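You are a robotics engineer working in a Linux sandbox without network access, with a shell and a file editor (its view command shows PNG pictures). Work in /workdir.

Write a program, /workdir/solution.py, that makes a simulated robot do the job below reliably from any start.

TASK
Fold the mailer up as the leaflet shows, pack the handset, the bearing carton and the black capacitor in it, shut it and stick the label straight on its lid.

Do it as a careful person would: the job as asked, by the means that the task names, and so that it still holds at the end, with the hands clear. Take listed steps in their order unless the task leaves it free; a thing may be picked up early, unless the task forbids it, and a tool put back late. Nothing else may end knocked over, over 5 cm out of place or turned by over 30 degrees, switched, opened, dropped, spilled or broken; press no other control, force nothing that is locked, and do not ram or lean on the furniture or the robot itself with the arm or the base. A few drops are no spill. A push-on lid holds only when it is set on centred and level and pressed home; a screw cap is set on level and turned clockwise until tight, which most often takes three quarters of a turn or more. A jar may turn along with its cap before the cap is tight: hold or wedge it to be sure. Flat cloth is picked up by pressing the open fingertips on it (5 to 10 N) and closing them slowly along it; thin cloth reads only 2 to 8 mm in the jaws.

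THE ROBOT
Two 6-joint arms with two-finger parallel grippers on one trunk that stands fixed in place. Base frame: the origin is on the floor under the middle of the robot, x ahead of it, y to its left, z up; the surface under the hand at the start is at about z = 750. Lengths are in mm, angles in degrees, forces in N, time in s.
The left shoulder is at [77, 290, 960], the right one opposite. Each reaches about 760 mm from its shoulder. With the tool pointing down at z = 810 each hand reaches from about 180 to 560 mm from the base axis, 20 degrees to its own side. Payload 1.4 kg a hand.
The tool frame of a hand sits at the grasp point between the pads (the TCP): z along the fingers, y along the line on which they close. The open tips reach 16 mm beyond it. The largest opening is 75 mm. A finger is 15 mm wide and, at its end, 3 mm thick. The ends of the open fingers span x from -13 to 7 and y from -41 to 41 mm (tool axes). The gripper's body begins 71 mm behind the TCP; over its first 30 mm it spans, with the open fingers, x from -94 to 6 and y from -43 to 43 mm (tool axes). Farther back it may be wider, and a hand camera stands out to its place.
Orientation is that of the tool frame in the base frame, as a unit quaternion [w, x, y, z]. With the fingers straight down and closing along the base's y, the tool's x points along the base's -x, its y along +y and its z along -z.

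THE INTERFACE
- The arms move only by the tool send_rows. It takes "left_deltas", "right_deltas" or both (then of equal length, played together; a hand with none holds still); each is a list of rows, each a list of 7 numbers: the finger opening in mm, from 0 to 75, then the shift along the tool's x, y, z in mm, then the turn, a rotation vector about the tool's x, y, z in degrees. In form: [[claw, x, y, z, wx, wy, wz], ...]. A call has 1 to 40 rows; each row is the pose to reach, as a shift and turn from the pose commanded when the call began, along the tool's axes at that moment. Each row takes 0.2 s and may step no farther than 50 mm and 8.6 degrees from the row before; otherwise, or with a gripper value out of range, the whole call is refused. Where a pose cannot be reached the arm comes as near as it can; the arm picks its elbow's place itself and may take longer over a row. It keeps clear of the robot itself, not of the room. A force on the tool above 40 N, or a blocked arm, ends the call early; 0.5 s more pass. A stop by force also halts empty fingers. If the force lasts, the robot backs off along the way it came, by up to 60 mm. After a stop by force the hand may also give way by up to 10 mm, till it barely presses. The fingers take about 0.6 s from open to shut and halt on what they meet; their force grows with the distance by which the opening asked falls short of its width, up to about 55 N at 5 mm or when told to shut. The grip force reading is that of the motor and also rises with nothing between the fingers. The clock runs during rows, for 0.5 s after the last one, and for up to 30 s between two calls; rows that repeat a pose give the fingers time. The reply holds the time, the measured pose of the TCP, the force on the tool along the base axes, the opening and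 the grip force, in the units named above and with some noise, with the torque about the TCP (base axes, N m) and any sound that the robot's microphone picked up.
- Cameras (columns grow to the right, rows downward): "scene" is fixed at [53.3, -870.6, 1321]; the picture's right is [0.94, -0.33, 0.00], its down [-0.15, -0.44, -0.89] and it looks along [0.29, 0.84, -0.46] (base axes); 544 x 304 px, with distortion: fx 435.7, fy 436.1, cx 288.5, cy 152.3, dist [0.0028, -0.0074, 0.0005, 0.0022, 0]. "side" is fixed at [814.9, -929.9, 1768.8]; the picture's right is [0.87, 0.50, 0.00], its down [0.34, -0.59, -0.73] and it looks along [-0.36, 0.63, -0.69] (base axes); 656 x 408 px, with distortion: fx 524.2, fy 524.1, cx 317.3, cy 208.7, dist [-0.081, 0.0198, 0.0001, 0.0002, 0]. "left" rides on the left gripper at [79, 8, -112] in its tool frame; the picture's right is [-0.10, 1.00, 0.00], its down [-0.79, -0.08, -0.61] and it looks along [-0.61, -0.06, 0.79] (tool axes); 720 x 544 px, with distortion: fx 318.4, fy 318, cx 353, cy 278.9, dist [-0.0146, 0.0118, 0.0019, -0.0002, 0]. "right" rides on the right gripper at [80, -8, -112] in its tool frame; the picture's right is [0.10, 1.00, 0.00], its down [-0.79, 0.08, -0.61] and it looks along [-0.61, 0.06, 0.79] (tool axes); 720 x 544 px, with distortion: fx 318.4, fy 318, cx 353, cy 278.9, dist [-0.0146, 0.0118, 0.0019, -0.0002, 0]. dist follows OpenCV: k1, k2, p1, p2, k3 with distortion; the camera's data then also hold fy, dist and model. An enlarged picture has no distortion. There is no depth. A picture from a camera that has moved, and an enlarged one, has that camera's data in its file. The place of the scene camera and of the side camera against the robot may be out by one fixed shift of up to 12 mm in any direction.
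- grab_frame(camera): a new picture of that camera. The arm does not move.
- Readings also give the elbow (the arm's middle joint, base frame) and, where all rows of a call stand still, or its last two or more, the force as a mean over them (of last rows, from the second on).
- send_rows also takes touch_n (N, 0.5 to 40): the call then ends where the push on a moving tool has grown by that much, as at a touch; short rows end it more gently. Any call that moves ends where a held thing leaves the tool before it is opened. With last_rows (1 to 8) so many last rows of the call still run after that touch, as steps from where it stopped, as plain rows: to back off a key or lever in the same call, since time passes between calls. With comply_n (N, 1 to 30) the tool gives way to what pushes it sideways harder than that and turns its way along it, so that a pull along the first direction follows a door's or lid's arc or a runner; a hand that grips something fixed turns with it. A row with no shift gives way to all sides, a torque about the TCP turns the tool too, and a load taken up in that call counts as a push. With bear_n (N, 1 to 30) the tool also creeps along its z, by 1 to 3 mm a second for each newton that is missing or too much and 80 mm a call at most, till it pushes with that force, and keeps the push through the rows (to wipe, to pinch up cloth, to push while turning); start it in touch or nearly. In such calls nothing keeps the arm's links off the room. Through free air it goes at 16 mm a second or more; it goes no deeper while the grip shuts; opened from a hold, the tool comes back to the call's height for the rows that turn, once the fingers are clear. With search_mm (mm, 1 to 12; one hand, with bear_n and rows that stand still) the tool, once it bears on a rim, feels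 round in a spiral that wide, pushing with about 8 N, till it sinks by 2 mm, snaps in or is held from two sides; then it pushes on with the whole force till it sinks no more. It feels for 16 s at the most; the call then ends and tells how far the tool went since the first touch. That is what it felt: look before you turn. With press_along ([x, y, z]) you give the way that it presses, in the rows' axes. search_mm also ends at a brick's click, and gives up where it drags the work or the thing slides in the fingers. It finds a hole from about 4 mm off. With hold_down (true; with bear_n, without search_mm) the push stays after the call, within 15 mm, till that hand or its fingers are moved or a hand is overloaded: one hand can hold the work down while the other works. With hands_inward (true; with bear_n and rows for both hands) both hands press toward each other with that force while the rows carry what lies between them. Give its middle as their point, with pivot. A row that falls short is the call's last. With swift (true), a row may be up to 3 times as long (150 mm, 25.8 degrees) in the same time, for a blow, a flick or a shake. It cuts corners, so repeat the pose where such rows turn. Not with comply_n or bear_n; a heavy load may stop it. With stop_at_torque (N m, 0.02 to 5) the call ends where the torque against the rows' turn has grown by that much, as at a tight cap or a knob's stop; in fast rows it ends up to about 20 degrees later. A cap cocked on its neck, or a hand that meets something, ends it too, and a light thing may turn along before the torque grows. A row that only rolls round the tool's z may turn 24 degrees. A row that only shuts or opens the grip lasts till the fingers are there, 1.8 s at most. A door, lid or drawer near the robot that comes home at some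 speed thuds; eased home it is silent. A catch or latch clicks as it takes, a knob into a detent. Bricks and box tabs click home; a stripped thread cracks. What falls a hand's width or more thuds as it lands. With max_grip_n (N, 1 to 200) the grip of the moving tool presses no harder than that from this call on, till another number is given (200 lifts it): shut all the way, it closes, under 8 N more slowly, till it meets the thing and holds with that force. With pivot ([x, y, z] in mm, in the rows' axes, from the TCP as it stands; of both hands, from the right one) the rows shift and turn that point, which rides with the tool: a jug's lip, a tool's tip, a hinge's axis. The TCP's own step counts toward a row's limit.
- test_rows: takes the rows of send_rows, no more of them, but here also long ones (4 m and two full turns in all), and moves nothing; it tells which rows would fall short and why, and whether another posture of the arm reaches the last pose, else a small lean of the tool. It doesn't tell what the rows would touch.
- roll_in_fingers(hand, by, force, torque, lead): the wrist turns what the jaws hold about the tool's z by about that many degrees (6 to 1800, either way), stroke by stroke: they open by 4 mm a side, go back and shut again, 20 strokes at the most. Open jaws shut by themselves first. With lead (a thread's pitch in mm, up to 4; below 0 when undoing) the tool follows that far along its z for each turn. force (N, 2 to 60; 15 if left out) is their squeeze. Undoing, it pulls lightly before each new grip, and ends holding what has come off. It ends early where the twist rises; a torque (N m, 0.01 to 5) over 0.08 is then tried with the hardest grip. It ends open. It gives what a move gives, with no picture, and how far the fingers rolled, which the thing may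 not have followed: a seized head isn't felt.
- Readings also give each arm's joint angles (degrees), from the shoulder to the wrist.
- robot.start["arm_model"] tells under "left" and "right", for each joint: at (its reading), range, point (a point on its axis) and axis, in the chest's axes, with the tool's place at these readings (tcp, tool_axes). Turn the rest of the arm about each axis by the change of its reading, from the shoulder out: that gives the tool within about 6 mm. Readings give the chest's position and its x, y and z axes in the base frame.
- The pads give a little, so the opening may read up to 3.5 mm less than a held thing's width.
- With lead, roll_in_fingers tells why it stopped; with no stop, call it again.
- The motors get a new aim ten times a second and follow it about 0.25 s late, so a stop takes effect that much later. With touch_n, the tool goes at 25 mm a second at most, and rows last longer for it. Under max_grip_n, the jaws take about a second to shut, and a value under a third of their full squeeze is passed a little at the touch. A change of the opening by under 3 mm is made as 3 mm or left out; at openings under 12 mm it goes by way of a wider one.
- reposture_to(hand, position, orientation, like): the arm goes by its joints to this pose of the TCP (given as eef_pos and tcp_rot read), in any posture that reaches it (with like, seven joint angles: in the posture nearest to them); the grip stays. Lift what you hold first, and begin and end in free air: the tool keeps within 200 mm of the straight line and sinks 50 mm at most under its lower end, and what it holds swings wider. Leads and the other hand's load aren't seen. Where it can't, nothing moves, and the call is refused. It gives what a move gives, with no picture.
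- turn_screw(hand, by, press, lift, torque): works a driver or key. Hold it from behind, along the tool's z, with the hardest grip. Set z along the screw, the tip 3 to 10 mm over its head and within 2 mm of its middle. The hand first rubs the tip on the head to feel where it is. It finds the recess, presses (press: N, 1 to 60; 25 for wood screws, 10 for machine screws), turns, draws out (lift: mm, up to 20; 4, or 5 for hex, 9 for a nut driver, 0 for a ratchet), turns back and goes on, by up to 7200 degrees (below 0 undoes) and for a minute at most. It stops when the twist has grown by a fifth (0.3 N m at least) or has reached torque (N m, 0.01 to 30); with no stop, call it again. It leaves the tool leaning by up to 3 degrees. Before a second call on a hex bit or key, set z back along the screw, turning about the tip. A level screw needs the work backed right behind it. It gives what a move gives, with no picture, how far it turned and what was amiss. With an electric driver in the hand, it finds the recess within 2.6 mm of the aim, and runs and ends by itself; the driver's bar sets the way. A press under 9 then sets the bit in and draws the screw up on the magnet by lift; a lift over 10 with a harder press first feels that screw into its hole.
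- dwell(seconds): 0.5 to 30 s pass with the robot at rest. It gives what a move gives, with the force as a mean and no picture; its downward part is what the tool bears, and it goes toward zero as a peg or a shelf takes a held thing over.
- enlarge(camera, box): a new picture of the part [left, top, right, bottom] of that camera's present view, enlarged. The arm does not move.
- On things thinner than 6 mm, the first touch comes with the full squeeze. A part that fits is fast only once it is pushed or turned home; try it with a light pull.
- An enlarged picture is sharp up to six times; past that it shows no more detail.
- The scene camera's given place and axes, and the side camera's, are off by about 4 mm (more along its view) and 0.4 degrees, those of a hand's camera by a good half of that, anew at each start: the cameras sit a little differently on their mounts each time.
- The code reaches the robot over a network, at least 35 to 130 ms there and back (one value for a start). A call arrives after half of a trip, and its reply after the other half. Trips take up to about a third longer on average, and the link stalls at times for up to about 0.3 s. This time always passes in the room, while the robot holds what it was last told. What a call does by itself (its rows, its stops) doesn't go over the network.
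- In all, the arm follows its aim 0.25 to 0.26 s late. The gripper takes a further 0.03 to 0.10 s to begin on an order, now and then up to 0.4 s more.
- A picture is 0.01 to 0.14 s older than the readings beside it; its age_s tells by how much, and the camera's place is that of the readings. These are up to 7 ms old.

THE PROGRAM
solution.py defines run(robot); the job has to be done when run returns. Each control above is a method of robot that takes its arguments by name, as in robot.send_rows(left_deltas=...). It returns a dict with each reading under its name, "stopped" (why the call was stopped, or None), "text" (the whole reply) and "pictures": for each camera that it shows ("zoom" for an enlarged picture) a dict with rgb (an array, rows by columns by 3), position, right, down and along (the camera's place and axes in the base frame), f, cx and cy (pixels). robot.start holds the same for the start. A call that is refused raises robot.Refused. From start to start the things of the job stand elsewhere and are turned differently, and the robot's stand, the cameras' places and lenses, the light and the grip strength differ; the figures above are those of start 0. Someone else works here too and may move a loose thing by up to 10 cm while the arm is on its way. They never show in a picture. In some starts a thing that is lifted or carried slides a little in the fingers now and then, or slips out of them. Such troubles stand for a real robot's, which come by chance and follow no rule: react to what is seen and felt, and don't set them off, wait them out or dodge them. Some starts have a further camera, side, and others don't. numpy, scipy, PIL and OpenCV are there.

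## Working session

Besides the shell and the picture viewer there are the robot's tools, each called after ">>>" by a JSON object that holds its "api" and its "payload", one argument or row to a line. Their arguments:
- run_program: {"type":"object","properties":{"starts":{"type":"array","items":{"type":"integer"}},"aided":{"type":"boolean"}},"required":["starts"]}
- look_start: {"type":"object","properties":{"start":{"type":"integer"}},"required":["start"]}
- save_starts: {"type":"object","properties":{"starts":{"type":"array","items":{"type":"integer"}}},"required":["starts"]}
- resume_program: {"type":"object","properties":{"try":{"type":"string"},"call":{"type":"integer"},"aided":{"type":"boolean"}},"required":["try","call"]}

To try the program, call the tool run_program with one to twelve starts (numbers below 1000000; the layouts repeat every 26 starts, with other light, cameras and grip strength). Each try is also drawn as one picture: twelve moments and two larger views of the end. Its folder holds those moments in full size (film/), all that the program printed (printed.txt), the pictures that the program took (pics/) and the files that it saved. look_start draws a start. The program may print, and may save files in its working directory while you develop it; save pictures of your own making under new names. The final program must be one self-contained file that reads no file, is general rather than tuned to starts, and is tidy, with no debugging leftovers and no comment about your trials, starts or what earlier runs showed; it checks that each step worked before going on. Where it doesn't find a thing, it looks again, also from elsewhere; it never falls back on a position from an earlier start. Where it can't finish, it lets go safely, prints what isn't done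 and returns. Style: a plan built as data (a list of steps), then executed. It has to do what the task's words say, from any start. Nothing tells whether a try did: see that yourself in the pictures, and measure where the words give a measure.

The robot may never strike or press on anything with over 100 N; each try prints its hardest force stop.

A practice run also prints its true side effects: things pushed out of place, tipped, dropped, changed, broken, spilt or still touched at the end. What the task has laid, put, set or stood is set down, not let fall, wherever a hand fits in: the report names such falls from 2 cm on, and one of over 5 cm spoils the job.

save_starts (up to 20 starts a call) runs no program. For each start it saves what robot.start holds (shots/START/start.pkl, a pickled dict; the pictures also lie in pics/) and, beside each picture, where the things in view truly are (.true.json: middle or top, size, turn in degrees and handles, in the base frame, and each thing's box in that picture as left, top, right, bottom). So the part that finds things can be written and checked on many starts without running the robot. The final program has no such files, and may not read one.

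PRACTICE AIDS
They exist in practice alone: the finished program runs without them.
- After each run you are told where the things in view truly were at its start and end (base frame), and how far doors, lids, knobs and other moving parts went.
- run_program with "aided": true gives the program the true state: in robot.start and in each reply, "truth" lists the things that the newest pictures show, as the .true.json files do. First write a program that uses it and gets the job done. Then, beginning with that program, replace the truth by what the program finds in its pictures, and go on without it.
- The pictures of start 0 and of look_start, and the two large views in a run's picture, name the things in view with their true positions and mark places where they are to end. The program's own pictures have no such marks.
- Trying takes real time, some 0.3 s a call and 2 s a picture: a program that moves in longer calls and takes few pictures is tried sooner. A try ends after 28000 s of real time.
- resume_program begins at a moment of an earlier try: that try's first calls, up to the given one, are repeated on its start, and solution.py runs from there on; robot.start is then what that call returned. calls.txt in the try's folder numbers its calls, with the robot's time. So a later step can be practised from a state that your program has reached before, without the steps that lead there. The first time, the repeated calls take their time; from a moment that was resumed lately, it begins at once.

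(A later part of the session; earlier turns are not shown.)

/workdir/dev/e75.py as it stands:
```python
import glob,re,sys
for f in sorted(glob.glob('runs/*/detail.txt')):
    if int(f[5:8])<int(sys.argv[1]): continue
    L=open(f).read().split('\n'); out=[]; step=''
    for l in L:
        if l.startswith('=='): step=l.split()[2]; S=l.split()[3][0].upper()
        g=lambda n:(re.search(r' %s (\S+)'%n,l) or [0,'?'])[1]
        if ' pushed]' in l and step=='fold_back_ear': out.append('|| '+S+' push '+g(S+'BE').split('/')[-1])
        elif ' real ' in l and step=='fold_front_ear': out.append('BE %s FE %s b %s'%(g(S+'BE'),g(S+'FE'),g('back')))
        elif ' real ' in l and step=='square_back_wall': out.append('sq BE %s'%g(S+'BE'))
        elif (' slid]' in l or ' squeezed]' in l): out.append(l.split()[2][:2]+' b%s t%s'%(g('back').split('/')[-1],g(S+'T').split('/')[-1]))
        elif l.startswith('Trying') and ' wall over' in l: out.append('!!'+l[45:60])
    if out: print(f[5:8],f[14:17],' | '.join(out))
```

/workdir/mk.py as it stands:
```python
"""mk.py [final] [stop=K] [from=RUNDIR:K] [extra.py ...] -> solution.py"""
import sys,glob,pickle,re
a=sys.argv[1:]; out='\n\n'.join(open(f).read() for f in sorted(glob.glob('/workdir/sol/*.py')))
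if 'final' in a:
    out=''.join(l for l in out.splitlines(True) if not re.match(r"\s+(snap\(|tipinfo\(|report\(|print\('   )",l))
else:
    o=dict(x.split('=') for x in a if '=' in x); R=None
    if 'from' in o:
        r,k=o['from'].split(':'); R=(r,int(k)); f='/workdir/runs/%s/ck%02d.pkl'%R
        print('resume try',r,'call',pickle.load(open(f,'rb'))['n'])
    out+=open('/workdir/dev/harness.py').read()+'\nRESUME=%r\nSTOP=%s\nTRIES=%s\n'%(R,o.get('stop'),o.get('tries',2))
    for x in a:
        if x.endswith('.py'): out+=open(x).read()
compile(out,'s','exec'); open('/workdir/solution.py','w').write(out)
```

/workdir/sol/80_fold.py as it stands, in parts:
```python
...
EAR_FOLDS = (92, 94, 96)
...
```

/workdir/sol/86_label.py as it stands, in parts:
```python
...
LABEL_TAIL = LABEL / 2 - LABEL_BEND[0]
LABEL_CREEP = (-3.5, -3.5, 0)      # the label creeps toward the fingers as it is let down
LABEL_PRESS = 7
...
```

>>> {"api": "run_program", "payload": {
  "starts": [423,428,421,409,425,416],
  "aided": true
}}

```text
start 423: the program ran to its end; ended at 637 s after 692 calls; force stops 0; side effects: post box front is still touched; picture: runs/118_start423/film.png
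truly, at the start (base frame, mm): mailer middle [324.0, -119.0, 763.0], turned -74.0 degrees; handset middle [429.0, 160.0, 770.0], turned -55.0 degrees; mailer inside top [328.0, -118.0, 764.0], turned -74.0 degrees; bearing carton middle [404.0, 250.0, 770.0], turned -71.0 degrees; black capacitor middle [237.0, 290.0, 771.0], turned 93.0 degrees; label middle [377.0, -410.0, 837.0], turned -90.0 degrees; mailer left inner wall middle [274.0, 57.0, 763.0], turned to -0.0 degrees (shut 90.0, open 0.0); mailer front wall middle [241.0, -143.0, 763.0], turned to 0.0 degrees (shut 90.0, open 0.0); mailer left wall top middle [283.0, 26.0, 763.0], turned to -0.0 degrees (shut 90.0, open 0.0); mailer right outer wall middle [356.0, -231.0, 763.0], turned to 0.0 degrees (shut 90.0, open 0.0); mailer right front ear middle [272.0, -246.0, 763.0], turned to -0.0 degrees (shut 90.0, open 0.0); mailer left back ear middle [376.0, 9.0, 763.0], turned to 0.0 degrees (shut 90.0, open 0.0); mailer left outer wall middle [292.0, -6.0, 763.0], turned to 0.0 degrees (shut 90.0, open 0.0); mailer back wall middle [408.0, -95.0, 763.0], turned to -0.0 degrees (shut 90.0, open 0.0); mailer right wall top middle [366.0, -263.0, 763.0], turned to -0.0 degrees (shut 90.0, open 0.0); packing board middle [419.0, -90.0, 756.0], turned -90.0 degrees
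truly, at the end (base frame, mm): mailer middle [441.0, -31.0, 763.0], turned -90.0 degrees; handset middle [501.0, 271.0, 770.0], turned -180.0 degrees; mailer inside top [445.0, -31.0, 764.0], turned -90.0 degrees; bearing carton middle [404.0, 250.0, 770.0], turned -71.0 degrees; black capacitor middle [237.0, 290.0, 771.0], turned 93.0 degrees; label middle [377.0, -410.0, 837.0], turned -90.0 degrees; mailer front wall middle [385.0, -31.0, 794.0], turned to 88.9 degrees (shut 90.0, open 0.0); mailer left front ear middle [410.0, 53.0, 793.0], turned to 89.5 degrees (shut 90.0, open 0.0); mailer left inner wall middle [441.0, 51.0, 795.0], turned to 91.9 degrees (shut 90.0, open 0.0); mailer left wall top middle [441.0, 53.0, 825.0], turned to 88.0 degrees (shut 90.0, open 0.0); mailer left outer wall middle [441.0, 55.0, 794.0], turned to 89.6 degrees (shut 90.0, open 0.0); mailer right lid wing middle [491.0, -131.0, 881.0], turned to -0.6 degrees (shut 90.0, open 0.0); mailer left back ear middle [473.0, 53.0, 793.0], turned to 89.5 degrees (shut 90.0, open 0.0); packing board middle [419.0, -90.0, 756.0], turned -90.0 degrees; mailer back wall middle [498.0, -31.0, 794.0], turned to 89.3 degrees (shut 90.0, open 0.0); mailer right front ear middle [409.0, -114.0, 793.0], turned to 89.5 degrees (shut 90.0, open 0.0)
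truly, parts that move: mailer left inner wall turns from 90 (shut) to 0 (open) degrees: -0 at the start, -0 to 108.2 on the way, 91.9 at the end; mailer front wall turns from 90 (shut) to 0 (open) degrees: 0 at the start, -4.8 to 143.6 on the way, 88.9 at the end; mailer left wall top turns from 90 (shut) to 0 (open) degrees: -0 at the start, -0 to 100.6 on the way, 88 at the end; mailer right outer wall turns from 90 (shut) to 0 (open) degrees: 0 at the start, 0 to 90.4 on the way, 89.6 at the end; mailer right front ear turns from 90 (shut) to 0 (open) degrees: -0 at the start, -0.9 to 150.8 on the way, 89.5 at the end; mailer left back ear turns from 90 (shut) to 0 (open) degrees: 0 at the start, -12.8 to 153.7 on the way, 89.5 at the end; mailer left outer wall turns from 90 (shut) to 0 (open) degrees: 0 at the start, -0.1 to 90.4 on the way, 89.6 at the end; mailer back wall turns from 90 (shut) to 0 (open) degrees: -0 at the start, -0 to 134.6 on the way, 89.3 at the end

start 428: the program ran to its end; ended at 690 s after 788 calls; force stops 0; side effects: post box front is still touched; picture: runs/118_start428/film.png
truly, at the start (base frame, mm): mailer middle [468.0, -72.0, 763.0], turned -161.0 degrees; handset middle [482.0, 153.0, 770.0], turned 61.0 degrees; mailer inside top [469.0, -76.0, 764.0], turned -161.0 degrees; bearing carton middle [261.0, 174.0, 770.0], turned 91.0 degrees; black capacitor middle [294.0, 62.0, 771.0], turned -171.0 degrees; label middle [427.0, -460.0, 837.0], turned -90.0 degrees; mailer right inner wall middle [295.0, -133.0, 763.0], turned to -0.0 degrees (shut 90.0, open 0.0); mailer right wall top middle [326.0, -122.0, 763.0], turned to -0.0 degrees (shut 90.0, open 0.0); mailer right outer wall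 middle [358.0, -111.0, 763.0], turned to 0.0 degrees (shut 90.0, open 0.0); mailer right back ear middle [394.0, -188.0, 763.0], turned to 0.0 degrees (shut 90.0, open 0.0); mailer right front ear middle [338.0, -27.0, 763.0], turned to -0.0 degrees (shut 90.0, open 0.0); mailer right lid wing middle [431.0, -270.0, 763.0], turned to 0.0 degrees (shut 90.0, open 0.0); mailer front wall middle [439.0, 10.0, 763.0], turned to 0.0 degrees (shut 90.0, open 0.0); packing board middle [469.0, -140.0, 756.0], turned -90.0 degrees; mailer back wall middle [497.0, -154.0, 763.0], turned to -0.0 degrees (shut 90.0, open 0.0); mailer lid middle [526.0, -235.0, 763.0], turned to -0.0 degrees (shut 90.0, open 0.0)
truly, at the end (base frame, mm): mailer middle [443.0, -56.0, 763.0], turned -87.0 degrees; handset middle [343.0, 233.0, 770.0], turned 1.0 degrees; mailer inside top [447.0, -56.0, 764.0], turned -87.0 degrees; bearing carton middle [261.0, 174.0, 770.0], turned 91.0 degrees; black capacitor middle [420.0, 253.0, 771.0], turned 91.0 degrees; label middle [427.0, -460.0, 837.0], turned -90.0 degrees; mailer front wall middle [387.0, -59.0, 794.0], turned to 88.9 degrees (shut 90.0, open 0.0); mailer left front ear middle [407.0, 26.0, 793.0], turned to 89.5 degrees (shut 90.0, open 0.0); mailer left inner wall middle [439.0, 25.0, 795.0], turned to 92.2 degrees (shut 90.0, open 0.0); mailer left wall top middle [439.0, 27.0, 825.0], turned to 87.8 degrees (shut 90.0, open 0.0); mailer left outer wall middle [439.0, 30.0, 794.0], turned to 89.6 degrees (shut 90.0, open 0.0); mailer left back ear middle [471.0, 29.0, 793.0], turned to 89.5 degrees (shut 90.0, open 0.0); mailer right lid wing middle [497.0, -155.0, 881.0], turned to 0.1 degrees (shut 90.0, open 0.0); mailer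 back wall middle [499.0, -53.0, 794.0], turned to 89.3 degrees (shut 90.0, open 0.0); mailer right front ear middle [415.0, -141.0, 793.0], turned to 89.5 degrees (shut 90.0, open 0.0); mailer right wall top middle [447.0, -140.0, 825.0], turned to 88.3 degrees (shut 90.0, open 0.0)
truly, parts that move: mailer right inner wall turns from 90 (shut) to 0 (open) degrees: -0 at the start, -0 to 108.3 on the way, 92.1 at the end; mailer right wall top turns from 90 (shut) to 0 (open) degrees: -0 at the start, -0 to 100.8 on the way, 88.3 at the end; mailer right outer wall turns from 90 (shut) to 0 (open) degrees: 0 at the start, 0 to 90.4 on the way, 89.6 at the end; mailer right back ear turns from 90 (shut) to 0 (open) degrees: 0 at the start, -1.2 to 151.5 on the way, 89.5 at the end; mailer right front ear turns from 90 (shut) to 0 (open) degrees: -0 at the start, -1.2 to 152.9 on the way, 89.5 at the end; mailer right lid wing turns from 90 (shut) to 0 (open) degrees: 0 at the start, 0 to 0.1 on the way, 0.1 at the end; mailer front wall turns from 90 (shut) to 0 (open) degrees: 0 at the start, -5.5 to 142 on the way, 88.9 at the end; mailer back wall turns from 90 (shut) to 0 (open) degrees: -0 at the start, -0 to 132 on the way, 89.3 at the end

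start 421: the program ran to its end; ended at 554 s after 624 calls; force stops 0; side effects: post box front is still touched; picture: runs/118_start421/film.png
truly, at the start (base frame, mm): mailer middle [387.0, -90.0, 763.0], turned -90.0 degrees; handset middle [264.0, 234.0, 770.0], turned -167.0 degrees; mailer inside top [391.0, -90.0, 764.0], turned -90.0 degrees; bearing carton middle [278.0, 113.0, 770.0], turned 102.0 degrees; black capacitor middle [389.0, 250.0, 771.0], turned 103.0 degrees; label middle [427.0, -410.0, 837.0], turned -90.0 degrees; mailer right front ear middle [302.0, -198.0, 763.0], turned to -0.0 degrees (shut 90.0, open 0.0); mailer front wall middle [300.0, -90.0, 763.0], turned to 0.0 degrees (shut 90.0, open 0.0); mailer left front ear middle [302.0, 18.0, 763.0], turned to -0.0 degrees (shut 90.0, open 0.0); mailer right outer wall middle [387.0, -207.0, 763.0], turned to 0.0 degrees (shut 90.0, open 0.0); mailer right wall top middle [387.0, -240.0, 763.0], turned to -0.0 degrees (shut 90.0, open 0.0); mailer left inner wall middle [387.0, 93.0, 763.0], turned to -0.0 degrees (shut 90.0, open 0.0); mailer left wall top middle [387.0, 60.0, 763.0], turned to -0.0 degrees (shut 90.0, open 0.0); mailer left outer wall middle [387.0, 27.0, 763.0], turned to 0.0 degrees (shut 90.0, open 0.0); mailer right inner wall middle [387.0, -273.0, 763.0], turned to -0.0 degrees (shut 90.0, open 0.0); mailer right back ear middle [472.0, -198.0, 763.0], turned to 0.0 degrees (shut 90.0, open 0.0)
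truly, at the end (base frame, mm): mailer middle [434.0, -31.0, 763.0], turned -90.0 degrees; handset middle [264.0, 234.0, 770.0], turned -167.0 degrees; mailer inside top [438.0, -31.0, 764.0], turned -90.0 degrees; bearing carton middle [278.0, 113.0, 770.0], turned 102.0 degrees; black capacitor middle [389.0, 250.0, 771.0], turned 103.0 degrees; label middle [427.0, -410.0, 837.0], turned -90.0 degrees; mailer front wall middle [378.0, -32.0, 794.0], turned to 89.6 degrees (shut 90.0, open 0.0); mailer left front ear middle [403.0, 52.0, 793.0], turned to 89.5 degrees (shut 90.0, open 0.0); mailer left inner wall middle [434.0, 50.0, 795.0], turned to 92.0 degrees (shut 90.0, open 0.0); mailer left wall top middle [434.0, 52.0, 825.0], turned to 87.9 degrees (shut 90.0, open 0.0); mailer left outer wall middle [434.0, 55.0, 794.0], turned to 89.6 degrees (shut 90.0, open 0.0); mailer right lid wing middle [484.0, -132.0, 881.0], turned to -0.1 degrees (shut 90.0, open 0.0); mailer left back ear middle [466.0, 52.0, 793.0], turned to 89.5 degrees (shut 90.0, open 0.0); mailer back wall middle [491.0, -31.0, 794.0], turned to 89.3 degrees (shut 90.0, open 0.0); mailer right wall top middle [435.0, -115.0, 825.0], turned to 87.9 degrees (shut 90.0, open 0.0); mailer right front ear middle [403.0, -115.0, 793.0], turned to 89.5 degrees (shut 90.0, open 0.0)
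truly, parts that move: mailer right front ear turns from 90 (shut) to 0 (open) degrees: -0 at the start, -0.9 to 153.5 on the way, 89.5 at the end; mailer front wall turns from 90 (shut) to 0 (open) degrees: 0 at the start, -5.9 to 143.8 on the way, 89.6 at the end; mailer left front ear turns from 90 (shut) to 0 (open) degrees: -0 at the start, -6.6 to 152.2 on the way, 89.5 at the end; mailer right outer wall turns from 90 (shut) to 0 (open) degrees: 0 at the start, 0 to 90.4 on the way, 89.6 at the end; mailer right wall top turns from 90 (shut) to 0 (open) degrees: -0 at the start, -0 to 100.8 on the way, 87.9 at the end; mailer left inner wall turns from 90 (shut) to 0 (open) degrees: -0 at the start, -0 to 108.4 on the way, 92 at the end; mailer left wall top turns from 90 (shut) to 0 (open) degrees: -0 at the start, -0.1 to 100.6 on the way, 87.9 at the end; mailer left outer wall turns from 90 (shut) to 0 (open) degrees: 0 at the start, -0.2 to 90.4 on the way, 89.6 at the end

start 409: the program ran to its end; ended at 680 s after 736 calls; force stops 0; side effects: post box front is still touched; picture: runs/118_start409/film.png
truly, at the start (base frame, mm): mailer middle [437.0, -90.0, 763.0], turned -90.0 degrees; handset middle [433.0, 202.0, 770.0], turned -135.0 degrees; mailer inside top [441.0, -90.0, 764.0], turned -90.0 degrees; bearing carton middle [314.0, 151.0, 770.0], turned -101.0 degrees; black capacitor middle [448.0, 286.0, 771.0], turned -33.0 degrees; label middle [477.0, -410.0, 837.0], turned -90.0 degrees; mailer front wall middle [350.0, -90.0, 763.0], turned to 0.0 degrees (shut 90.0, open 0.0); mailer right front ear middle [352.0, -198.0, 763.0], turned to -0.0 degrees (shut 90.0, open 0.0); mailer left front ear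 middle [352.0, 18.0, 763.0], turned to -0.0 degrees (shut 90.0, open 0.0); mailer right outer wall middle [437.0, -207.0, 763.0], turned to 0.0 degrees (shut 90.0, open 0.0); mailer right wall top middle [437.0, -240.0, 763.0], turned to -0.0 degrees (shut 90.0, open 0.0); mailer right inner wall middle [437.0, -273.0, 763.0], turned to -0.0 degrees (shut 90.0, open 0.0); mailer left outer wall middle [437.0, 27.0, 763.0], turned to 0.0 degrees (shut 90.0, open 0.0); mailer back wall middle [524.0, -90.0, 763.0], turned to -0.0 degrees (shut 90.0, open 0.0); packing board middle [519.0, -90.0, 756.0], turned -90.0 degrees; mailer left wall top middle [437.0, 60.0, 763.0], turned to -0.0 degrees (shut 90.0, open 0.0)
truly, at the end (base frame, mm): mailer middle [436.0, -33.0, 763.0], turned -90.0 degrees; handset middle [358.0, 279.0, 770.0], turned -180.0 degrees; mailer inside top [440.0, -33.0, 764.0], turned -90.0 degrees; bearing carton middle [314.0, 151.0, 770.0], turned -101.0 degrees; black capacitor middle [448.0, 286.0, 771.0], turned -33.0 degrees; label middle [477.0, -410.0, 837.0], turned -90.0 degrees; mailer front wall middle [380.0, -33.0, 794.0], turned to 89.9 degrees (shut 90.0, open 0.0); mailer left front ear middle [404.0, 51.0, 792.0], turned to 89.5 degrees (shut 90.0, open 0.0); mailer left inner wall middle [436.0, 49.0, 795.0], turned to 92.2 degrees (shut 90.0, open 0.0); mailer left wall top middle [436.0, 51.0, 825.0], turned to 87.8 degrees (shut 90.0, open 0.0); mailer left outer wall middle [436.0, 53.0, 794.0], turned to 89.6 degrees (shut 90.0, open 0.0); mailer right lid wing middle [485.0, -133.0, 881.0], turned to 0.0 degrees (shut 90.0, open 0.0); mailer left back ear middle [467.0, 51.0, 793.0], turned to 89.5 degrees (shut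 90.0, open 0.0); mailer back wall middle [492.0, -32.0, 794.0], turned to 89.3 degrees (shut 90.0, open 0.0); mailer right front ear middle [405.0, -116.0, 792.0], turned to 89.5 degrees (shut 90.0, open 0.0); mailer right wall top middle [436.0, -116.0, 825.0], turned to 87.6 degrees (shut 90.0, open 0.0)
truly, parts that move: mailer front wall turns from 90 (shut) to 0 (open) degrees: 0 at the start, -6.2 to 143.7 on the way, 89.9 at the end; mailer right front ear turns from 90 (shut) to 0 (open) degrees: -0 at the start, -0.9 to 154.7 on the way, 89.5 at the end; mailer left front ear turns from 90 (shut) to 0 (open) degrees: -0 at the start, -6.4 to 152.8 on the way, 89.5 at the end; mailer right outer wall turns from 90 (shut) to 0 (open) degrees: 0 at the start, 0 to 90.4 on the way, 89.6 at the end; mailer right wall top turns from 90 (shut) to 0 (open) degrees: -0 at the start, -0 to 102.3 on the way, 87.6 at the end; mailer right inner wall turns from 90 (shut) to 0 (open) degrees: -0 at the start, -0 to 100.8 on the way, 92.8 at the end; mailer left outer wall turns from 90 (shut) to 0 (open) degrees: 0 at the start, -0.3 to 90.4 on the way, 89.6 at the end; mailer back wall turns from 90 (shut) to 0 (open) degrees: -0 at the start, -0 to 132.8 on the way, 89.3 at the end

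start 425: the program ran to its end; ended at 589 s after 681 calls; force stops 0; side effects: post box front is still touched; picture: runs/118_start425/film.png
truly, at the start (base frame, mm): mailer middle [487.0, 10.0, 763.0], turned -90.0 degrees; handset middle [569.0, 306.0, 770.0], turned -87.0 degrees; mailer inside top [491.0, 10.0, 764.0], turned -90.0 degrees; bearing carton middle [369.0, 386.0, 770.0], turned 125.0 degrees; black capacitor middle [472.0, 387.0, 771.0], turned -39.0 degrees; label middle [527.0, -310.0, 837.0], turned -90.0 degrees; label feeder middle [560.0, -310.0, 799.0], turned -90.0 degrees; mailer right inner wall middle [487.0, -173.0, 763.0], turned to -0.0 degrees (shut 90.0, open 0.0); mailer right front ear middle [402.0, -98.0, 763.0], turned to -0.0 degrees (shut 90.0, open 0.0); mailer right wall top middle [487.0, -140.0, 763.0], turned to -0.0 degrees (shut 90.0, open 0.0); mailer right outer wall middle [487.0, -107.0, 763.0], turned to 0.0 degrees (shut 90.0, open 0.0)
truly, at the end (base frame, mm): mailer middle [423.0, 79.0, 763.0], turned -90.0 degrees; handset middle [569.0, 306.0, 770.0], turned -87.0 degrees; mailer inside top [427.0, 79.0, 764.0], turned -90.0 degrees; bearing carton middle [369.0, 386.0, 770.0], turned 125.0 degrees; black capacitor middle [472.0, 387.0, 771.0], turned -39.0 degrees; label middle [527.0, -310.0, 837.0], turned -90.0 degrees; mailer front wall middle [367.0, 79.0, 794.0], turned to 89.2 degrees (shut 90.0, open 0.0); mailer left front ear middle [392.0, 163.0, 793.0], turned to 89.5 degrees (shut 90.0, open 0.0); mailer left inner wall middle [424.0, 160.0, 795.0], turned to 91.8 degrees (shut 90.0, open 0.0); mailer left wall top middle [424.0, 163.0, 825.0], turned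 to 88.2 degrees (shut 90.0, open 0.0); mailer left outer wall middle [424.0, 165.0, 794.0], turned to 89.6 degrees (shut 90.0, open 0.0); mailer right lid wing middle [472.0, -22.0, 881.0], turned to -1.1 degrees (shut 90.0, open 0.0); mailer left back ear middle [456.0, 162.0, 793.0], turned to 89.5 degrees (shut 90.0, open 0.0); mailer back wall middle [480.0, 78.0, 794.0], turned to 89.3 degrees (shut 90.0, open 0.0); mailer right wall top middle [423.0, -5.0, 825.0], turned to 87.9 degrees (shut 90.0, open 0.0); mailer lid middle [473.0, 78.0, 879.0], turned to 8.3 degrees (shut 90.0, open 0.0)
truly, parts that move: mailer right inner wall turns from 90 (shut) to 0 (open) degrees: -0 at the start, -0 to 104.6 on the way, 92.4 at the end; mailer right front ear turns from 90 (shut) to 0 (open) degrees: -0 at the start, -1 to 153.2 on the way, 89.5 at the end; mailer right wall top turns from 90 (shut) to 0 (open) degrees: -0 at the start, -0 to 100.8 on the way, 87.9 at the end; mailer right outer wall turns from 90 (shut) to 0 (open) degrees: 0 at the start, 0 to 90.4 on the way, 89.6 at the end; mailer right back ear turns from 90 (shut) to 0 (open) degrees: 0 at the start, -1.3 to 160.8 on the way, 89.5 at the end; mailer left inner wall turns from 90 (shut) to 0 (open) degrees: -0 at the start, -0 to 108.3 on the way, 91.8 at the end; mailer left wall top turns from 90 (shut) to 0 (open) degrees: -0 at the start, -0 to 100.8 on the way, 88.2 at the end; mailer left front ear turns from 90 (shut) to 0 (open) degrees: -0 at the start, -6.6 to 153.6 on the way, 89.5 at the end
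   label-lid [  54. -388.  -42.] yaw 0 tilt 0

start 416: the program ran to its end; ended at 575 s after 650 calls; force stops 0; side effects: post box front is still touched; picture: runs/118_start416/film.png
truly, at the start (base frame, mm): mailer middle [337.0, -90.0, 763.0], turned -90.0 degrees; handset middle [257.0, 289.0, 770.0], turned 30.0 degrees; mailer inside top [341.0, -90.0, 764.0], turned -90.0 degrees; bearing carton middle [340.0, 298.0, 770.0], turned -171.0 degrees; black capacitor middle [414.0, 258.0, 771.0], turned 12.0 degrees; label middle [377.0, -410.0, 837.0], turned -90.0 degrees; mailer front wall middle [250.0, -90.0, 763.0], turned to 0.0 degrees (shut 90.0, open 0.0); mailer left front ear middle [252.0, 18.0, 763.0], turned to -0.0 degrees (shut 90.0, open 0.0); mailer left inner wall middle [337.0, 93.0, 763.0], turned to -0.0 degrees (shut 90.0, open 0.0); mailer left outer wall middle [337.0, 27.0, 763.0], turned to 0.0 degrees (shut 90.0, open 0.0); mailer left wall top middle [337.0, 60.0, 763.0], turned to -0.0 degrees (shut 90.0, open 0.0); mailer right front ear middle [252.0, -198.0, 763.0], turned to -0.0 degrees (shut 90.0, open 0.0); mailer back wall middle [424.0, -90.0, 763.0], turned to -0.0 degrees (shut 90.0, open 0.0); mailer right outer wall middle [337.0, -207.0, 763.0], turned to 0.0 degrees (shut 90.0, open 0.0); packing board middle [419.0, -90.0, 756.0], turned -90.0 degrees; mailer left back ear middle [422.0, 18.0, 763.0], turned to 0.0 degrees (shut 90.0, open 0.0)
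truly, at the end (base frame, mm): mailer middle [417.0, -22.0, 763.0], turned -90.0 degrees; handset middle [257.0, 289.0, 770.0], turned 30.0 degrees; mailer inside top [421.0, -22.0, 764.0], turned -90.0 degrees; bearing carton middle [340.0, 298.0, 770.0], turned -171.0 degrees; black capacitor middle [415.0, 258.0, 771.0], turned 12.0 degrees; label middle [377.0, -410.0, 837.0], turned -90.0 degrees; mailer front wall middle [360.0, -22.0, 794.0], turned to 88.7 degrees (shut 90.0, open 0.0); mailer left front ear middle [384.0, 62.0, 793.0], turned to 89.5 degrees (shut 90.0, open 0.0); mailer left inner wall middle [416.0, 59.0, 795.0], turned to 92.1 degrees (shut 90.0, open 0.0); mailer left wall top middle [416.0, 62.0, 825.0], turned to 87.9 degrees (shut 90.0, open 0.0); mailer left outer wall middle [416.0, 64.0, 794.0], turned to 89.6 degrees (shut 90.0, open 0.0); mailer left back ear middle [448.0, 62.0, 793.0], turned to 89.5 degrees (shut 90.0, open 0.0); mailer right lid wing middle [467.0, -122.0, 881.0], turned to 0.2 degrees (shut 90.0, open 0.0); mailer back wall middle [473.0, -21.0, 794.0], turned to 89.3 degrees (shut 90.0, open 0.0); mailer right front ear middle [386.0, -106.0, 793.0], turned to 89.5 degrees (shut 90.0, open 0.0); mailer right wall top middle [418.0, -106.0, 825.0], turned to 88.0 degrees (shut 90.0, open 0.0)
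truly, parts that move: mailer front wall turns from 90 (shut) to 0 (open) degrees: 0 at the start, -5.9 to 142.5 on the way, 88.7 at the end; mailer left front ear turns from 90 (shut) to 0 (open) degrees: -0 at the start, -5.5 to 151.5 on the way, 89.5 at the end; mailer left inner wall turns from 90 (shut) to 0 (open) degrees: -0 at the start, -0 to 107.4 on the way, 92.1 at the end; mailer left outer wall turns from 90 (shut) to 0 (open) degrees: 0 at the start, -0.3 to 90.4 on the way, 89.6 at the end; mailer left wall top turns from 90 (shut) to 0 (open) degrees: -0 at the start, -0 to 101.9 on the way, 87.9 at the end; mailer right front ear turns from 90 (shut) to 0 (open) degrees: -0 at the start, -1.4 to 150.8 on the way, 89.5 at the end; mailer back wall turns from 90 (shut) to 0 (open) degrees: -0 at the start, -0 to 129.8 on the way, 89.3 at the end; mailer right outer wall turns from 90 (shut) to 0 (open) degrees: 0 at the start, 0 to 90.4 on the way, 89.6 at the end
```

```bash
cd /workdir; python3 dev/e75.py 118; cat dev/A.txt | tail -5; grep -c "EAR_FOLDS\|next_turn" sol/80_fold.py; grep -h "FAILED\|Trying\|CLIPPED" runs/118_*/detail.txt | cut -c1-200; for r in runs/118_*; do sed -n '/== 4 /,/== 6 /p' $r/detail.txt | grep MOVED | cut -c1-120; done
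```

```text
118 409 || L push 134 | || L push 155 | BE 94/? FE 89/89 b 79/79 | sq BE 94/? | sq b86 t72 | sl b87 t88 | || R push 133 | || R push 157 | BE 93/? FE 89/90 b 87/88 | sq b? t80 | sl b? t88
118 416 || L push 134 | || L push 154 | BE 93/? FE 88/88 b 80/79 | sq BE 93/? | sq b? t73 | sl b87 t88 | || R push 140 | || R push 155 | BE 91/? FE 87/87 b 88/88 | sq b? t72 | sl b? t88
118 421 || L push 133 | || L push 155 | BE 92/? FE 89/88 b 81/81 | sq BE 92/? | sq b? t72 | sl b87 t88 | || R push 136 | || R push 156 | BE 93/? FE 89/89 b 87/88 | sq b? t78 | sl b? t88
118 423 || L push 130 | || L push 153 | BE 91/? FE 89/88 b 78/78 | sq BE 91/? | sq b? t72 | sl b87 t88 | || R push 136 | || R push 163 | BE 96/? FE 87/87 b 87/88 | sq b? t76 | sl b? t88
118 425 || L push 136 | || L push 155 | BE 94/? FE 90/89 b 79/79 | sq BE 94/? | sq b86 t72 | sl b87 t88 | || R push 141 | || R push 161 | BE 94/? FE 87/88 b 87/88 | sq b? t76 | sl b? t88
118 428 || L push 138 | || L push 154 | BE 93/? FE 87/87 b 79/79 | sq BE 93/? | sq b? t74 | sl b87 t88 | || R push 136 | || R push 152 | BE 91/? FE 88/88 b 88/88 | sq b? t72 | sl b? t88
    aside handset True [429. 160.] [320. 265.] 90
7 ok t487 cpu 64 refusals 0 [418.2 -18.5 762.8] -3
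0 ok t454 cpu 54 refusals 0 [419.9 -22.  762.8] 1
9 ok t424 cpu 59 refusals 2 [429.6  85.5 762.8] -1
9 FAILED 20 roll_side the left fingers miss the wall ['roll_side', 'seat_tabs'] [436.9  -4.8] 2
4
   CLIPPED 342 right -2.1 q [  8.4  -4.7 169.1 -37.7  73.5  95.9] lead [0. 0. 0. 0. 0. 0.] ['carry_out', 'perform', 'go', 'raise_back_wall']
   MOVED 128 mailer [437. -90. 763.] -> [407. -89. 763.] yaw -98.0 tilt 0
   MOVED 89 mailer [337. -90. 763.] -> [306. -90. 763.] yaw -99.0 tilt 0
   MOVED 89 mailer [387. -90. 763.] -> [363. -90. 763.] yaw -98.0 tilt 0
   MOVED 124 mailer [ 324. -119.  763.] -> [ 306. -120.  763.] yaw -98.0 tilt 0
   MOVED 91 mailer [487.  10. 763.] -> [459.  10. 763.] yaw -98.0 tilt 0
   MOVED 175 mailer [468. -72. 763.] -> [ 349. -157.  763.] yaw -117.0 tilt 0
   MOVED 213 mailer [ 349. -157.  763.] -> [ 333. -168.  763.] yaw -106.0 tilt 0
```

```bash
cd /workdir; grep -n "LABEL_CREEP" -B1 -A1 sol/86_label.py; sed -i 's/^LABEL_CREEP = (-3.5, -3.5/LABEL_CREEP = (-2.5, -3.5/; s/^LABEL_CREEP = np.array(\[-3.5, -3.5/LABEL_CREEP = np.array([-2.5, -3.5/' sol/86_label.py; grep -n "^LABEL_CREEP" sol/86_label.py; python3 mk.py final; python3 -m pyflakes solution.py 2>&1 | head; grep -n "snap(\|tipinfo\|report(\|open(" solution.py; awk 'length>140' solution.py | wc -l; cp -r sol sol_bak_119; cp solution.py solution.final; sync
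```

```text
5-LABEL_TAIL = LABEL / 2 - LABEL_BEND[0]
6:LABEL_CREEP = (-3.5, -3.5, 0)      # the label creeps toward the fingers as it is let down
7-LABEL_PRESS = 7
--
92-        cell.settle('right')
93:        offset = pose(LABEL_CREEP + cell.miss('right') * (1, 1, 0)) @ label_offset(cell, 14, 25)
94-        place = place @ inv(offset)
6:LABEL_CREEP = (-2.5, -3.5, 0)      # the label creeps toward the fingers as it is let down
python3.13: No module named pyflakes
1
```

```bash
cd /workdir && cmp solution.py solution.final && wc -l solution.py && ls runs | tail -5
```

```text
2886 solution.py
118_start416
118_start421
118_start423
118_start425
118_start428
```

>>> {"api": "run_program", "payload": {
  "starts": [430,431,432,433,434,435,436,437,438,439,440,441]
}}

```text
start 430: the program ran to its end; ended at 1115 s after 1219 calls; force stops 0; side effects: none; picture: runs/119_start430/film.png
truly, at the start (base frame, mm): mailer middle [437.0, 10.0, 763.0], turned -90.0 degrees; handset middle [478.0, 259.0, 770.0], turned -87.0 degrees; mailer inside top [441.0, 10.0, 764.0], turned -90.0 degrees; bearing carton middle [455.0, 382.0, 770.0], turned 52.0 degrees; black capacitor middle [354.0, 382.0, 771.0], turned 125.0 degrees; label middle [477.0, -310.0, 837.0], turned -90.0 degrees; label feeder middle [510.0, -310.0, 799.0], turned -90.0 degrees; mailer right inner wall middle [437.0, -173.0, 763.0], turned to -0.0 degrees (shut 90.0, open 0.0); mailer right wall top middle [437.0, -140.0, 763.0], turned to -0.0 degrees (shut 90.0, open 0.0); mailer right front ear middle [352.0, -98.0, 763.0], turned to -0.0 degrees (shut 90.0, open 0.0); mailer right outer wall middle [437.0, -107.0, 763.0], turned to 0.0 degrees (shut 90.0, open 0.0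); new armature middle [569.0, -710.0, 828.0], turned -90.0 degrees; mailer right back ear middle [522.0, -98.0, 763.0], turned to 0.0 degrees (shut 90.0, open 0.0); mailer left inner wall middle [437.0, 193.0, 763.0], turned to -0.0 degrees (shut 90.0, open 0.0)
truly, at the end (base frame, mm): mailer middle [411.0, 5.0, 763.0], turned -89.0 degrees; handset middle [410.0, 8.0, 772.0], turned -89.0 degrees; mailer inside top [415.0, 5.0, 764.0], turned -89.0 degrees; bearing carton middle [407.0, -40.0, 772.0], turned 99.0 degrees; black capacitor middle [407.0, 54.0, 773.0], turned 174.0 degrees; label middle [409.0, -13.0, 824.0], turned -89.0 degrees; label feeder middle [510.0, -310.0, 799.0], turned -90.0 degrees; mailer left wall top middle [409.0, 89.0, 825.0], turned to 89.0 degrees (shut 90.0, open 0.0); mailer right wall top middle [413.0, -79.0, 825.0], turned to 87.7 degrees (shut 90.0, open 0.0); mailer left front ear middle [378.0, 88.0, 793.0], turned to 89.5 degrees (shut 90.0, open 0.0); mailer left outer wall middle [409.0, 91.0, 794.0], turned to 89.6 degrees (shut 90.0, open 0.0); mailer right outer wall middle [413.0, -81.0, 794.0], turned to 89.6 degrees (shut 90.0, open 0.0); mailer left inner wall middle [409.0, 86.0, 795.0], turned to 90.3 degrees (shut 90.0, open 0.0); mailer left lid wing middle [409.0, 81.0, 800.0], turned to 93.2 degrees (shut 90.0, open 0.0); mailer right inner wall middle [413.0, -76.0, 795.0], turned to 92.0 degrees (shut 90.0, open 0.0); mailer right lid wing middle [413.0, -73.0, 800.0], turned to 88.7 degrees (shut 90.0, open 0.0)
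truly, parts that move: mailer right inner wall turns from 90 (shut) to 0 (open) degrees: -0 at the start, -0 to 102.8 on the way, 92 at the end; mailer right wall top turns from 90 (shut) to 0 (open) degrees: -0 at the start, -0 to 100.9 on the way, 87.7 at the end; mailer right front ear turns from 90 (shut) to 0 (open) degrees: -0 at the start, -0.9 to 152.9 on the way, 89.5 at the end; mailer right outer wall turns from 90 (shut) to 0 (open) degrees: 0 at the start, 0 to 90.4 on the way, 89.6 at the end; mailer right back ear turns from 90 (shut) to 0 (open) degrees: 0 at the start, -1.3 to 149 on the way, 89.5 at the end; mailer left inner wall turns from 90 (shut) to 0 (open) degrees: -0 at the start, -0 to 107.3 on the way, 90.3 at the end; mailer left wall top turns from 90 (shut) to 0 (open) degrees: -0 at the start, -0 to 100.5 on the way, 89 at the end; mailer left front ear turns from 90 (shut) to 0 (open) degrees: -0 at the start, -7.4 to 156.5 on the way, 89.5 at the end
The mailer is folded, packed, shut and labelled.

start 431: the program ran to its end; ended at 1079 s after 1223 calls; force stops 0; side effects: none; picture: runs/119_start431/film.png
truly, at the start (base frame, mm): mailer middle [387.0, -40.0, 763.0], turned -90.0 degrees; handset middle [304.0, 232.0, 770.0], turned 106.0 degrees; mailer inside top [391.0, -40.0, 764.0], turned -90.0 degrees; bearing carton middle [451.0, 298.0, 770.0], turned -87.0 degrees; black capacitor middle [283.0, 326.0, 771.0], turned 129.0 degrees; label middle [427.0, -360.0, 837.0], turned -90.0 degrees; mailer front wall middle [300.0, -40.0, 763.0], turned to 0.0 degrees (shut 90.0, open 0.0); mailer right front ear middle [302.0, -148.0, 763.0], turned to -0.0 degrees (shut 90.0, open 0.0);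 mailer left inner wall middle [387.0, 143.0, 763.0], turned to -0.0 degrees (shut 90.0, open 0.0); mailer left front ear middle [302.0, 68.0, 763.0], turned to -0.0 degrees (shut 90.0, open 0.0); mailer left wall top middle [387.0, 110.0, 763.0], turned to -0.0 degrees (shut 90.0, open 0.0); mailer right outer wall middle [387.0, -157.0, 763.0], turned to 0.0 degrees (shut 90.0, open 0.0); mailer left outer wall middle [387.0, 77.0, 763.0], turned to 0.0 degrees (shut 90.0, open 0.0); mailer right wall top middle [387.0, -190.0, 763.0], turned to -0.0 degrees (shut 90.0, open 0.0); mailer back wall middle [474.0, -40.0, 763.0], turned to -0.0 degrees (shut 90.0, open 0.0); mailer right inner wall middle [387.0, -223.0, 763.0], turned to -0.0 degrees (shut 90.0, open 0.0)
truly, at the end (base frame, mm): mailer middle [431.0, 26.0, 763.0], turned -90.0 degrees; handset middle [432.0, 27.0, 772.0], turned 90.0 degrees; mailer inside top [435.0, 26.0, 764.0], turned -90.0 degrees; bearing carton middle [428.0, -22.0, 772.0], turned 6.0 degrees; black capacitor middle [427.0, 73.0, 773.0], turned 173.0 degrees; label middle [431.0, 8.0, 824.0], turned -90.0 degrees; label feeder middle [460.0, -360.0, 799.0], turned -90.0 degrees; mailer left wall top middle [431.0, 110.0, 825.0], turned to 87.2 degrees (shut 90.0, open 0.0); mailer left front ear middle [399.0, 110.0, 793.0], turned to 89.5 degrees (shut 90.0, open 0.0); mailer left outer wall middle [431.0, 112.0, 794.0], turned to 89.6 degrees (shut 90.0, open 0.0); mailer left inner wall middle [431.0, 107.0, 795.0], turned to 92.2 degrees (shut 90.0, open 0.0); mailer left lid wing middle [431.0, 103.0, 800.0], turned to 91.3 degrees (shut 90.0, open 0.0); mailer left back ear middle [462.0, 110.0, 792.0], turned to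 89.5 degrees (shut 90.0, open 0.0); mailer right wall top middle [430.0, -58.0, 825.0], turned to 87.5 degrees (shut 90.0, open 0.0); mailer right front ear middle [399.0, -57.0, 793.0], turned to 89.5 degrees (shut 90.0, open 0.0); mailer right outer wall middle [430.0, -60.0, 794.0], turned to 89.6 degrees (shut 90.0, open 0.0)
truly, parts that move: mailer front wall turns from 90 (shut) to 0 (open) degrees: 0 at the start, -5.2 to 143.7 on the way, 89.4 at the end; mailer right front ear turns from 90 (shut) to 0 (open) degrees: -0 at the start, -0.9 to 151.3 on the way, 89.5 at the end; mailer left inner wall turns from 90 (shut) to 0 (open) degrees: -0 at the start, -0 to 108.1 on the way, 92.2 at the end; mailer left front ear turns from 90 (shut) to 0 (open) degrees: -0 at the start, -6.5 to 152.9 on the way, 89.5 at the end; mailer left wall top turns from 90 (shut) to 0 (open) degrees: -0 at the start, -0 to 101.9 on the way, 87.2 at the end; mailer right outer wall turns from 90 (shut) to 0 (open) degrees: 0 at the start, 0 to 90.4 on the way, 89.6 at the end; mailer left outer wall turns from 90 (shut) to 0 (open) degrees: 0 at the start, -0.4 to 90.4 on the way, 89.6 at the end; mailer right wall top turns from 90 (shut) to 0 (open) degrees: -0 at the start, -0 to 100.7 on the way, 87.5 at the end
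Trying to pack the handset: stopped in row 4 (left hand): the held thing left the tool; the commanded pose is now the measured one
The mailer is folded, packed, shut and labelled.

start 432: the program ran to its end; ended at 1064 s after 1231 calls; force stops 0; side effects: none; picture: runs/119_start432/film.png
truly, at the start (base frame, mm): mailer middle [387.0, -40.0, 763.0], turned -90.0 degrees; handset middle [330.0, 334.0, 770.0], turned -56.0 degrees; mailer inside top [391.0, -40.0, 764.0], turned -90.0 degrees; bearing carton middle [475.0, 218.0, 770.0], turned 87.0 degrees; black capacitor middle [490.0, 286.0, 771.0], turned 67.0 degrees; label middle [427.0, -360.0, 837.0], turned -90.0 degrees; mailer right front ear middle [302.0, -148.0, 763.0], turned to -0.0 degrees (shut 90.0, open 0.0); mailer front wall middle [300.0, -40.0, 763.0], turned to 0.0 degrees (shut 90.0, open 0.0); mailer right outer wall middle [387.0, -157.0, 763.0], turned to 0.0 degrees (shut 90.0, open 0.0); mailer right wall top middle [387.0, -190.0, 763.0], turned to -0.0 degrees (shut 90.0, open 0.0); mailer right inner wall middle [387.0, -223.0, 763.0], turned to -0.0 degrees (shut 90.0, open 0.0); mailer right back ear middle [472.0, -148.0, 763.0], turned to 0.0 degrees (shut 90.0, open 0.0); mailer left front ear middle [302.0, 68.0, 763.0], turned to -0.0 degrees (shut 90.0, open 0.0); mailer back wall middle [474.0, -40.0, 763.0], turned to -0.0 degrees (shut 90.0, open 0.0); packing board middle [469.0, -40.0, 756.0], turned -90.0 degrees; mailer left outer wall middle [387.0, 77.0, 763.0], turned to 0.0 degrees (shut 90.0, open 0.0)
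truly, at the end (base frame, mm): mailer middle [426.0, 28.0, 763.0], turned -89.0 degrees; mailer inside top [430.0, 28.0, 764.0], turned -89.0 degrees; bearing carton middle [425.0, -19.0, 772.0], turned -171.0 degrees; black capacitor middle [427.0, 75.0, 773.0], turned -6.0 degrees; label middle [427.0, 12.0, 824.0], turned -89.0 degrees; label feeder middle [460.0, -360.0, 799.0], turned -90.0 degrees; mailer left wall top middle [425.0, 112.0, 825.0], turned to 87.6 degrees (shut 90.0, open 0.0); mailer left front ear middle [394.0, 112.0, 793.0], turned to 89.5 degrees (shut 90.0, open 0.0); mailer left outer wall middle [425.0, 114.0, 794.0], turned to 89.6 degrees (shut 90.0, open 0.0); mailer left inner wall middle [425.0, 109.0, 795.0], turned to 91.8 degrees (shut 90.0, open 0.0); mailer left lid wing middle [425.0, 105.0, 800.0], turned to 92.5 degrees (shut 90.0, open 0.0); mailer left back ear middle [456.0, 112.0, 792.0], turned to 89.5 degrees (shut 90.0, open 0.0); mailer right wall top middle [427.0, -55.0, 825.0], turned to 88.1 degrees (shut 90.0, open 0.0); mailer right front ear middle [396.0, -56.0, 793.0], turned to 89.5 degrees (shut 90.0, open 0.0); mailer right outer wall middle [427.0, -58.0, 794.0], turned to 89.6 degrees (shut 90.0, open 0.0); mailer right inner wall middle [427.0, -53.0, 795.0], turned to 91.7 degrees (shut 90.0, open 0.0)
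truly, parts that move: mailer right front ear turns from 90 (shut) to 0 (open) degrees: -0 at the start, -1.4 to 153.9 on the way, 89.5 at the end; mailer front wall turns from 90 (shut) to 0 (open) degrees: 0 at the start, -5.1 to 142.5 on the way, 89.4 at the end; mailer right outer wall turns from 90 (shut) to 0 (open) degrees: 0 at the start, 0 to 90.4 on the way, 89.6 at the end; mailer right wall top turns from 90 (shut) to 0 (open) degrees: -0 at the start, -0 to 101.7 on the way, 88.1 at the end; mailer right inner wall turns from 90 (shut) to 0 (open) degrees: -0 at the start, -0 to 103.1 on the way, 91.7 at the end; mailer right back ear turns from 90 (shut) to 0 (open) degrees: 0 at the start, -3.9 to 154.4 on the way, 89.5 at the end; mailer left front ear turns from 90 (shut) to 0 (open) degrees: -0 at the start, -5.5 to 151.9 on the way, 89.5 at the end; mailer back wall turns from 90 (shut) to 0 (open) degrees: -0 at the start, -0 to 132.1 on the way, 90.7 at the end
Trying to pack the black capacitor: stopped in row 4 (left hand): the held thing left the tool; the commanded pose is now the measured one
The mailer is folded, packed, shut and labelled.

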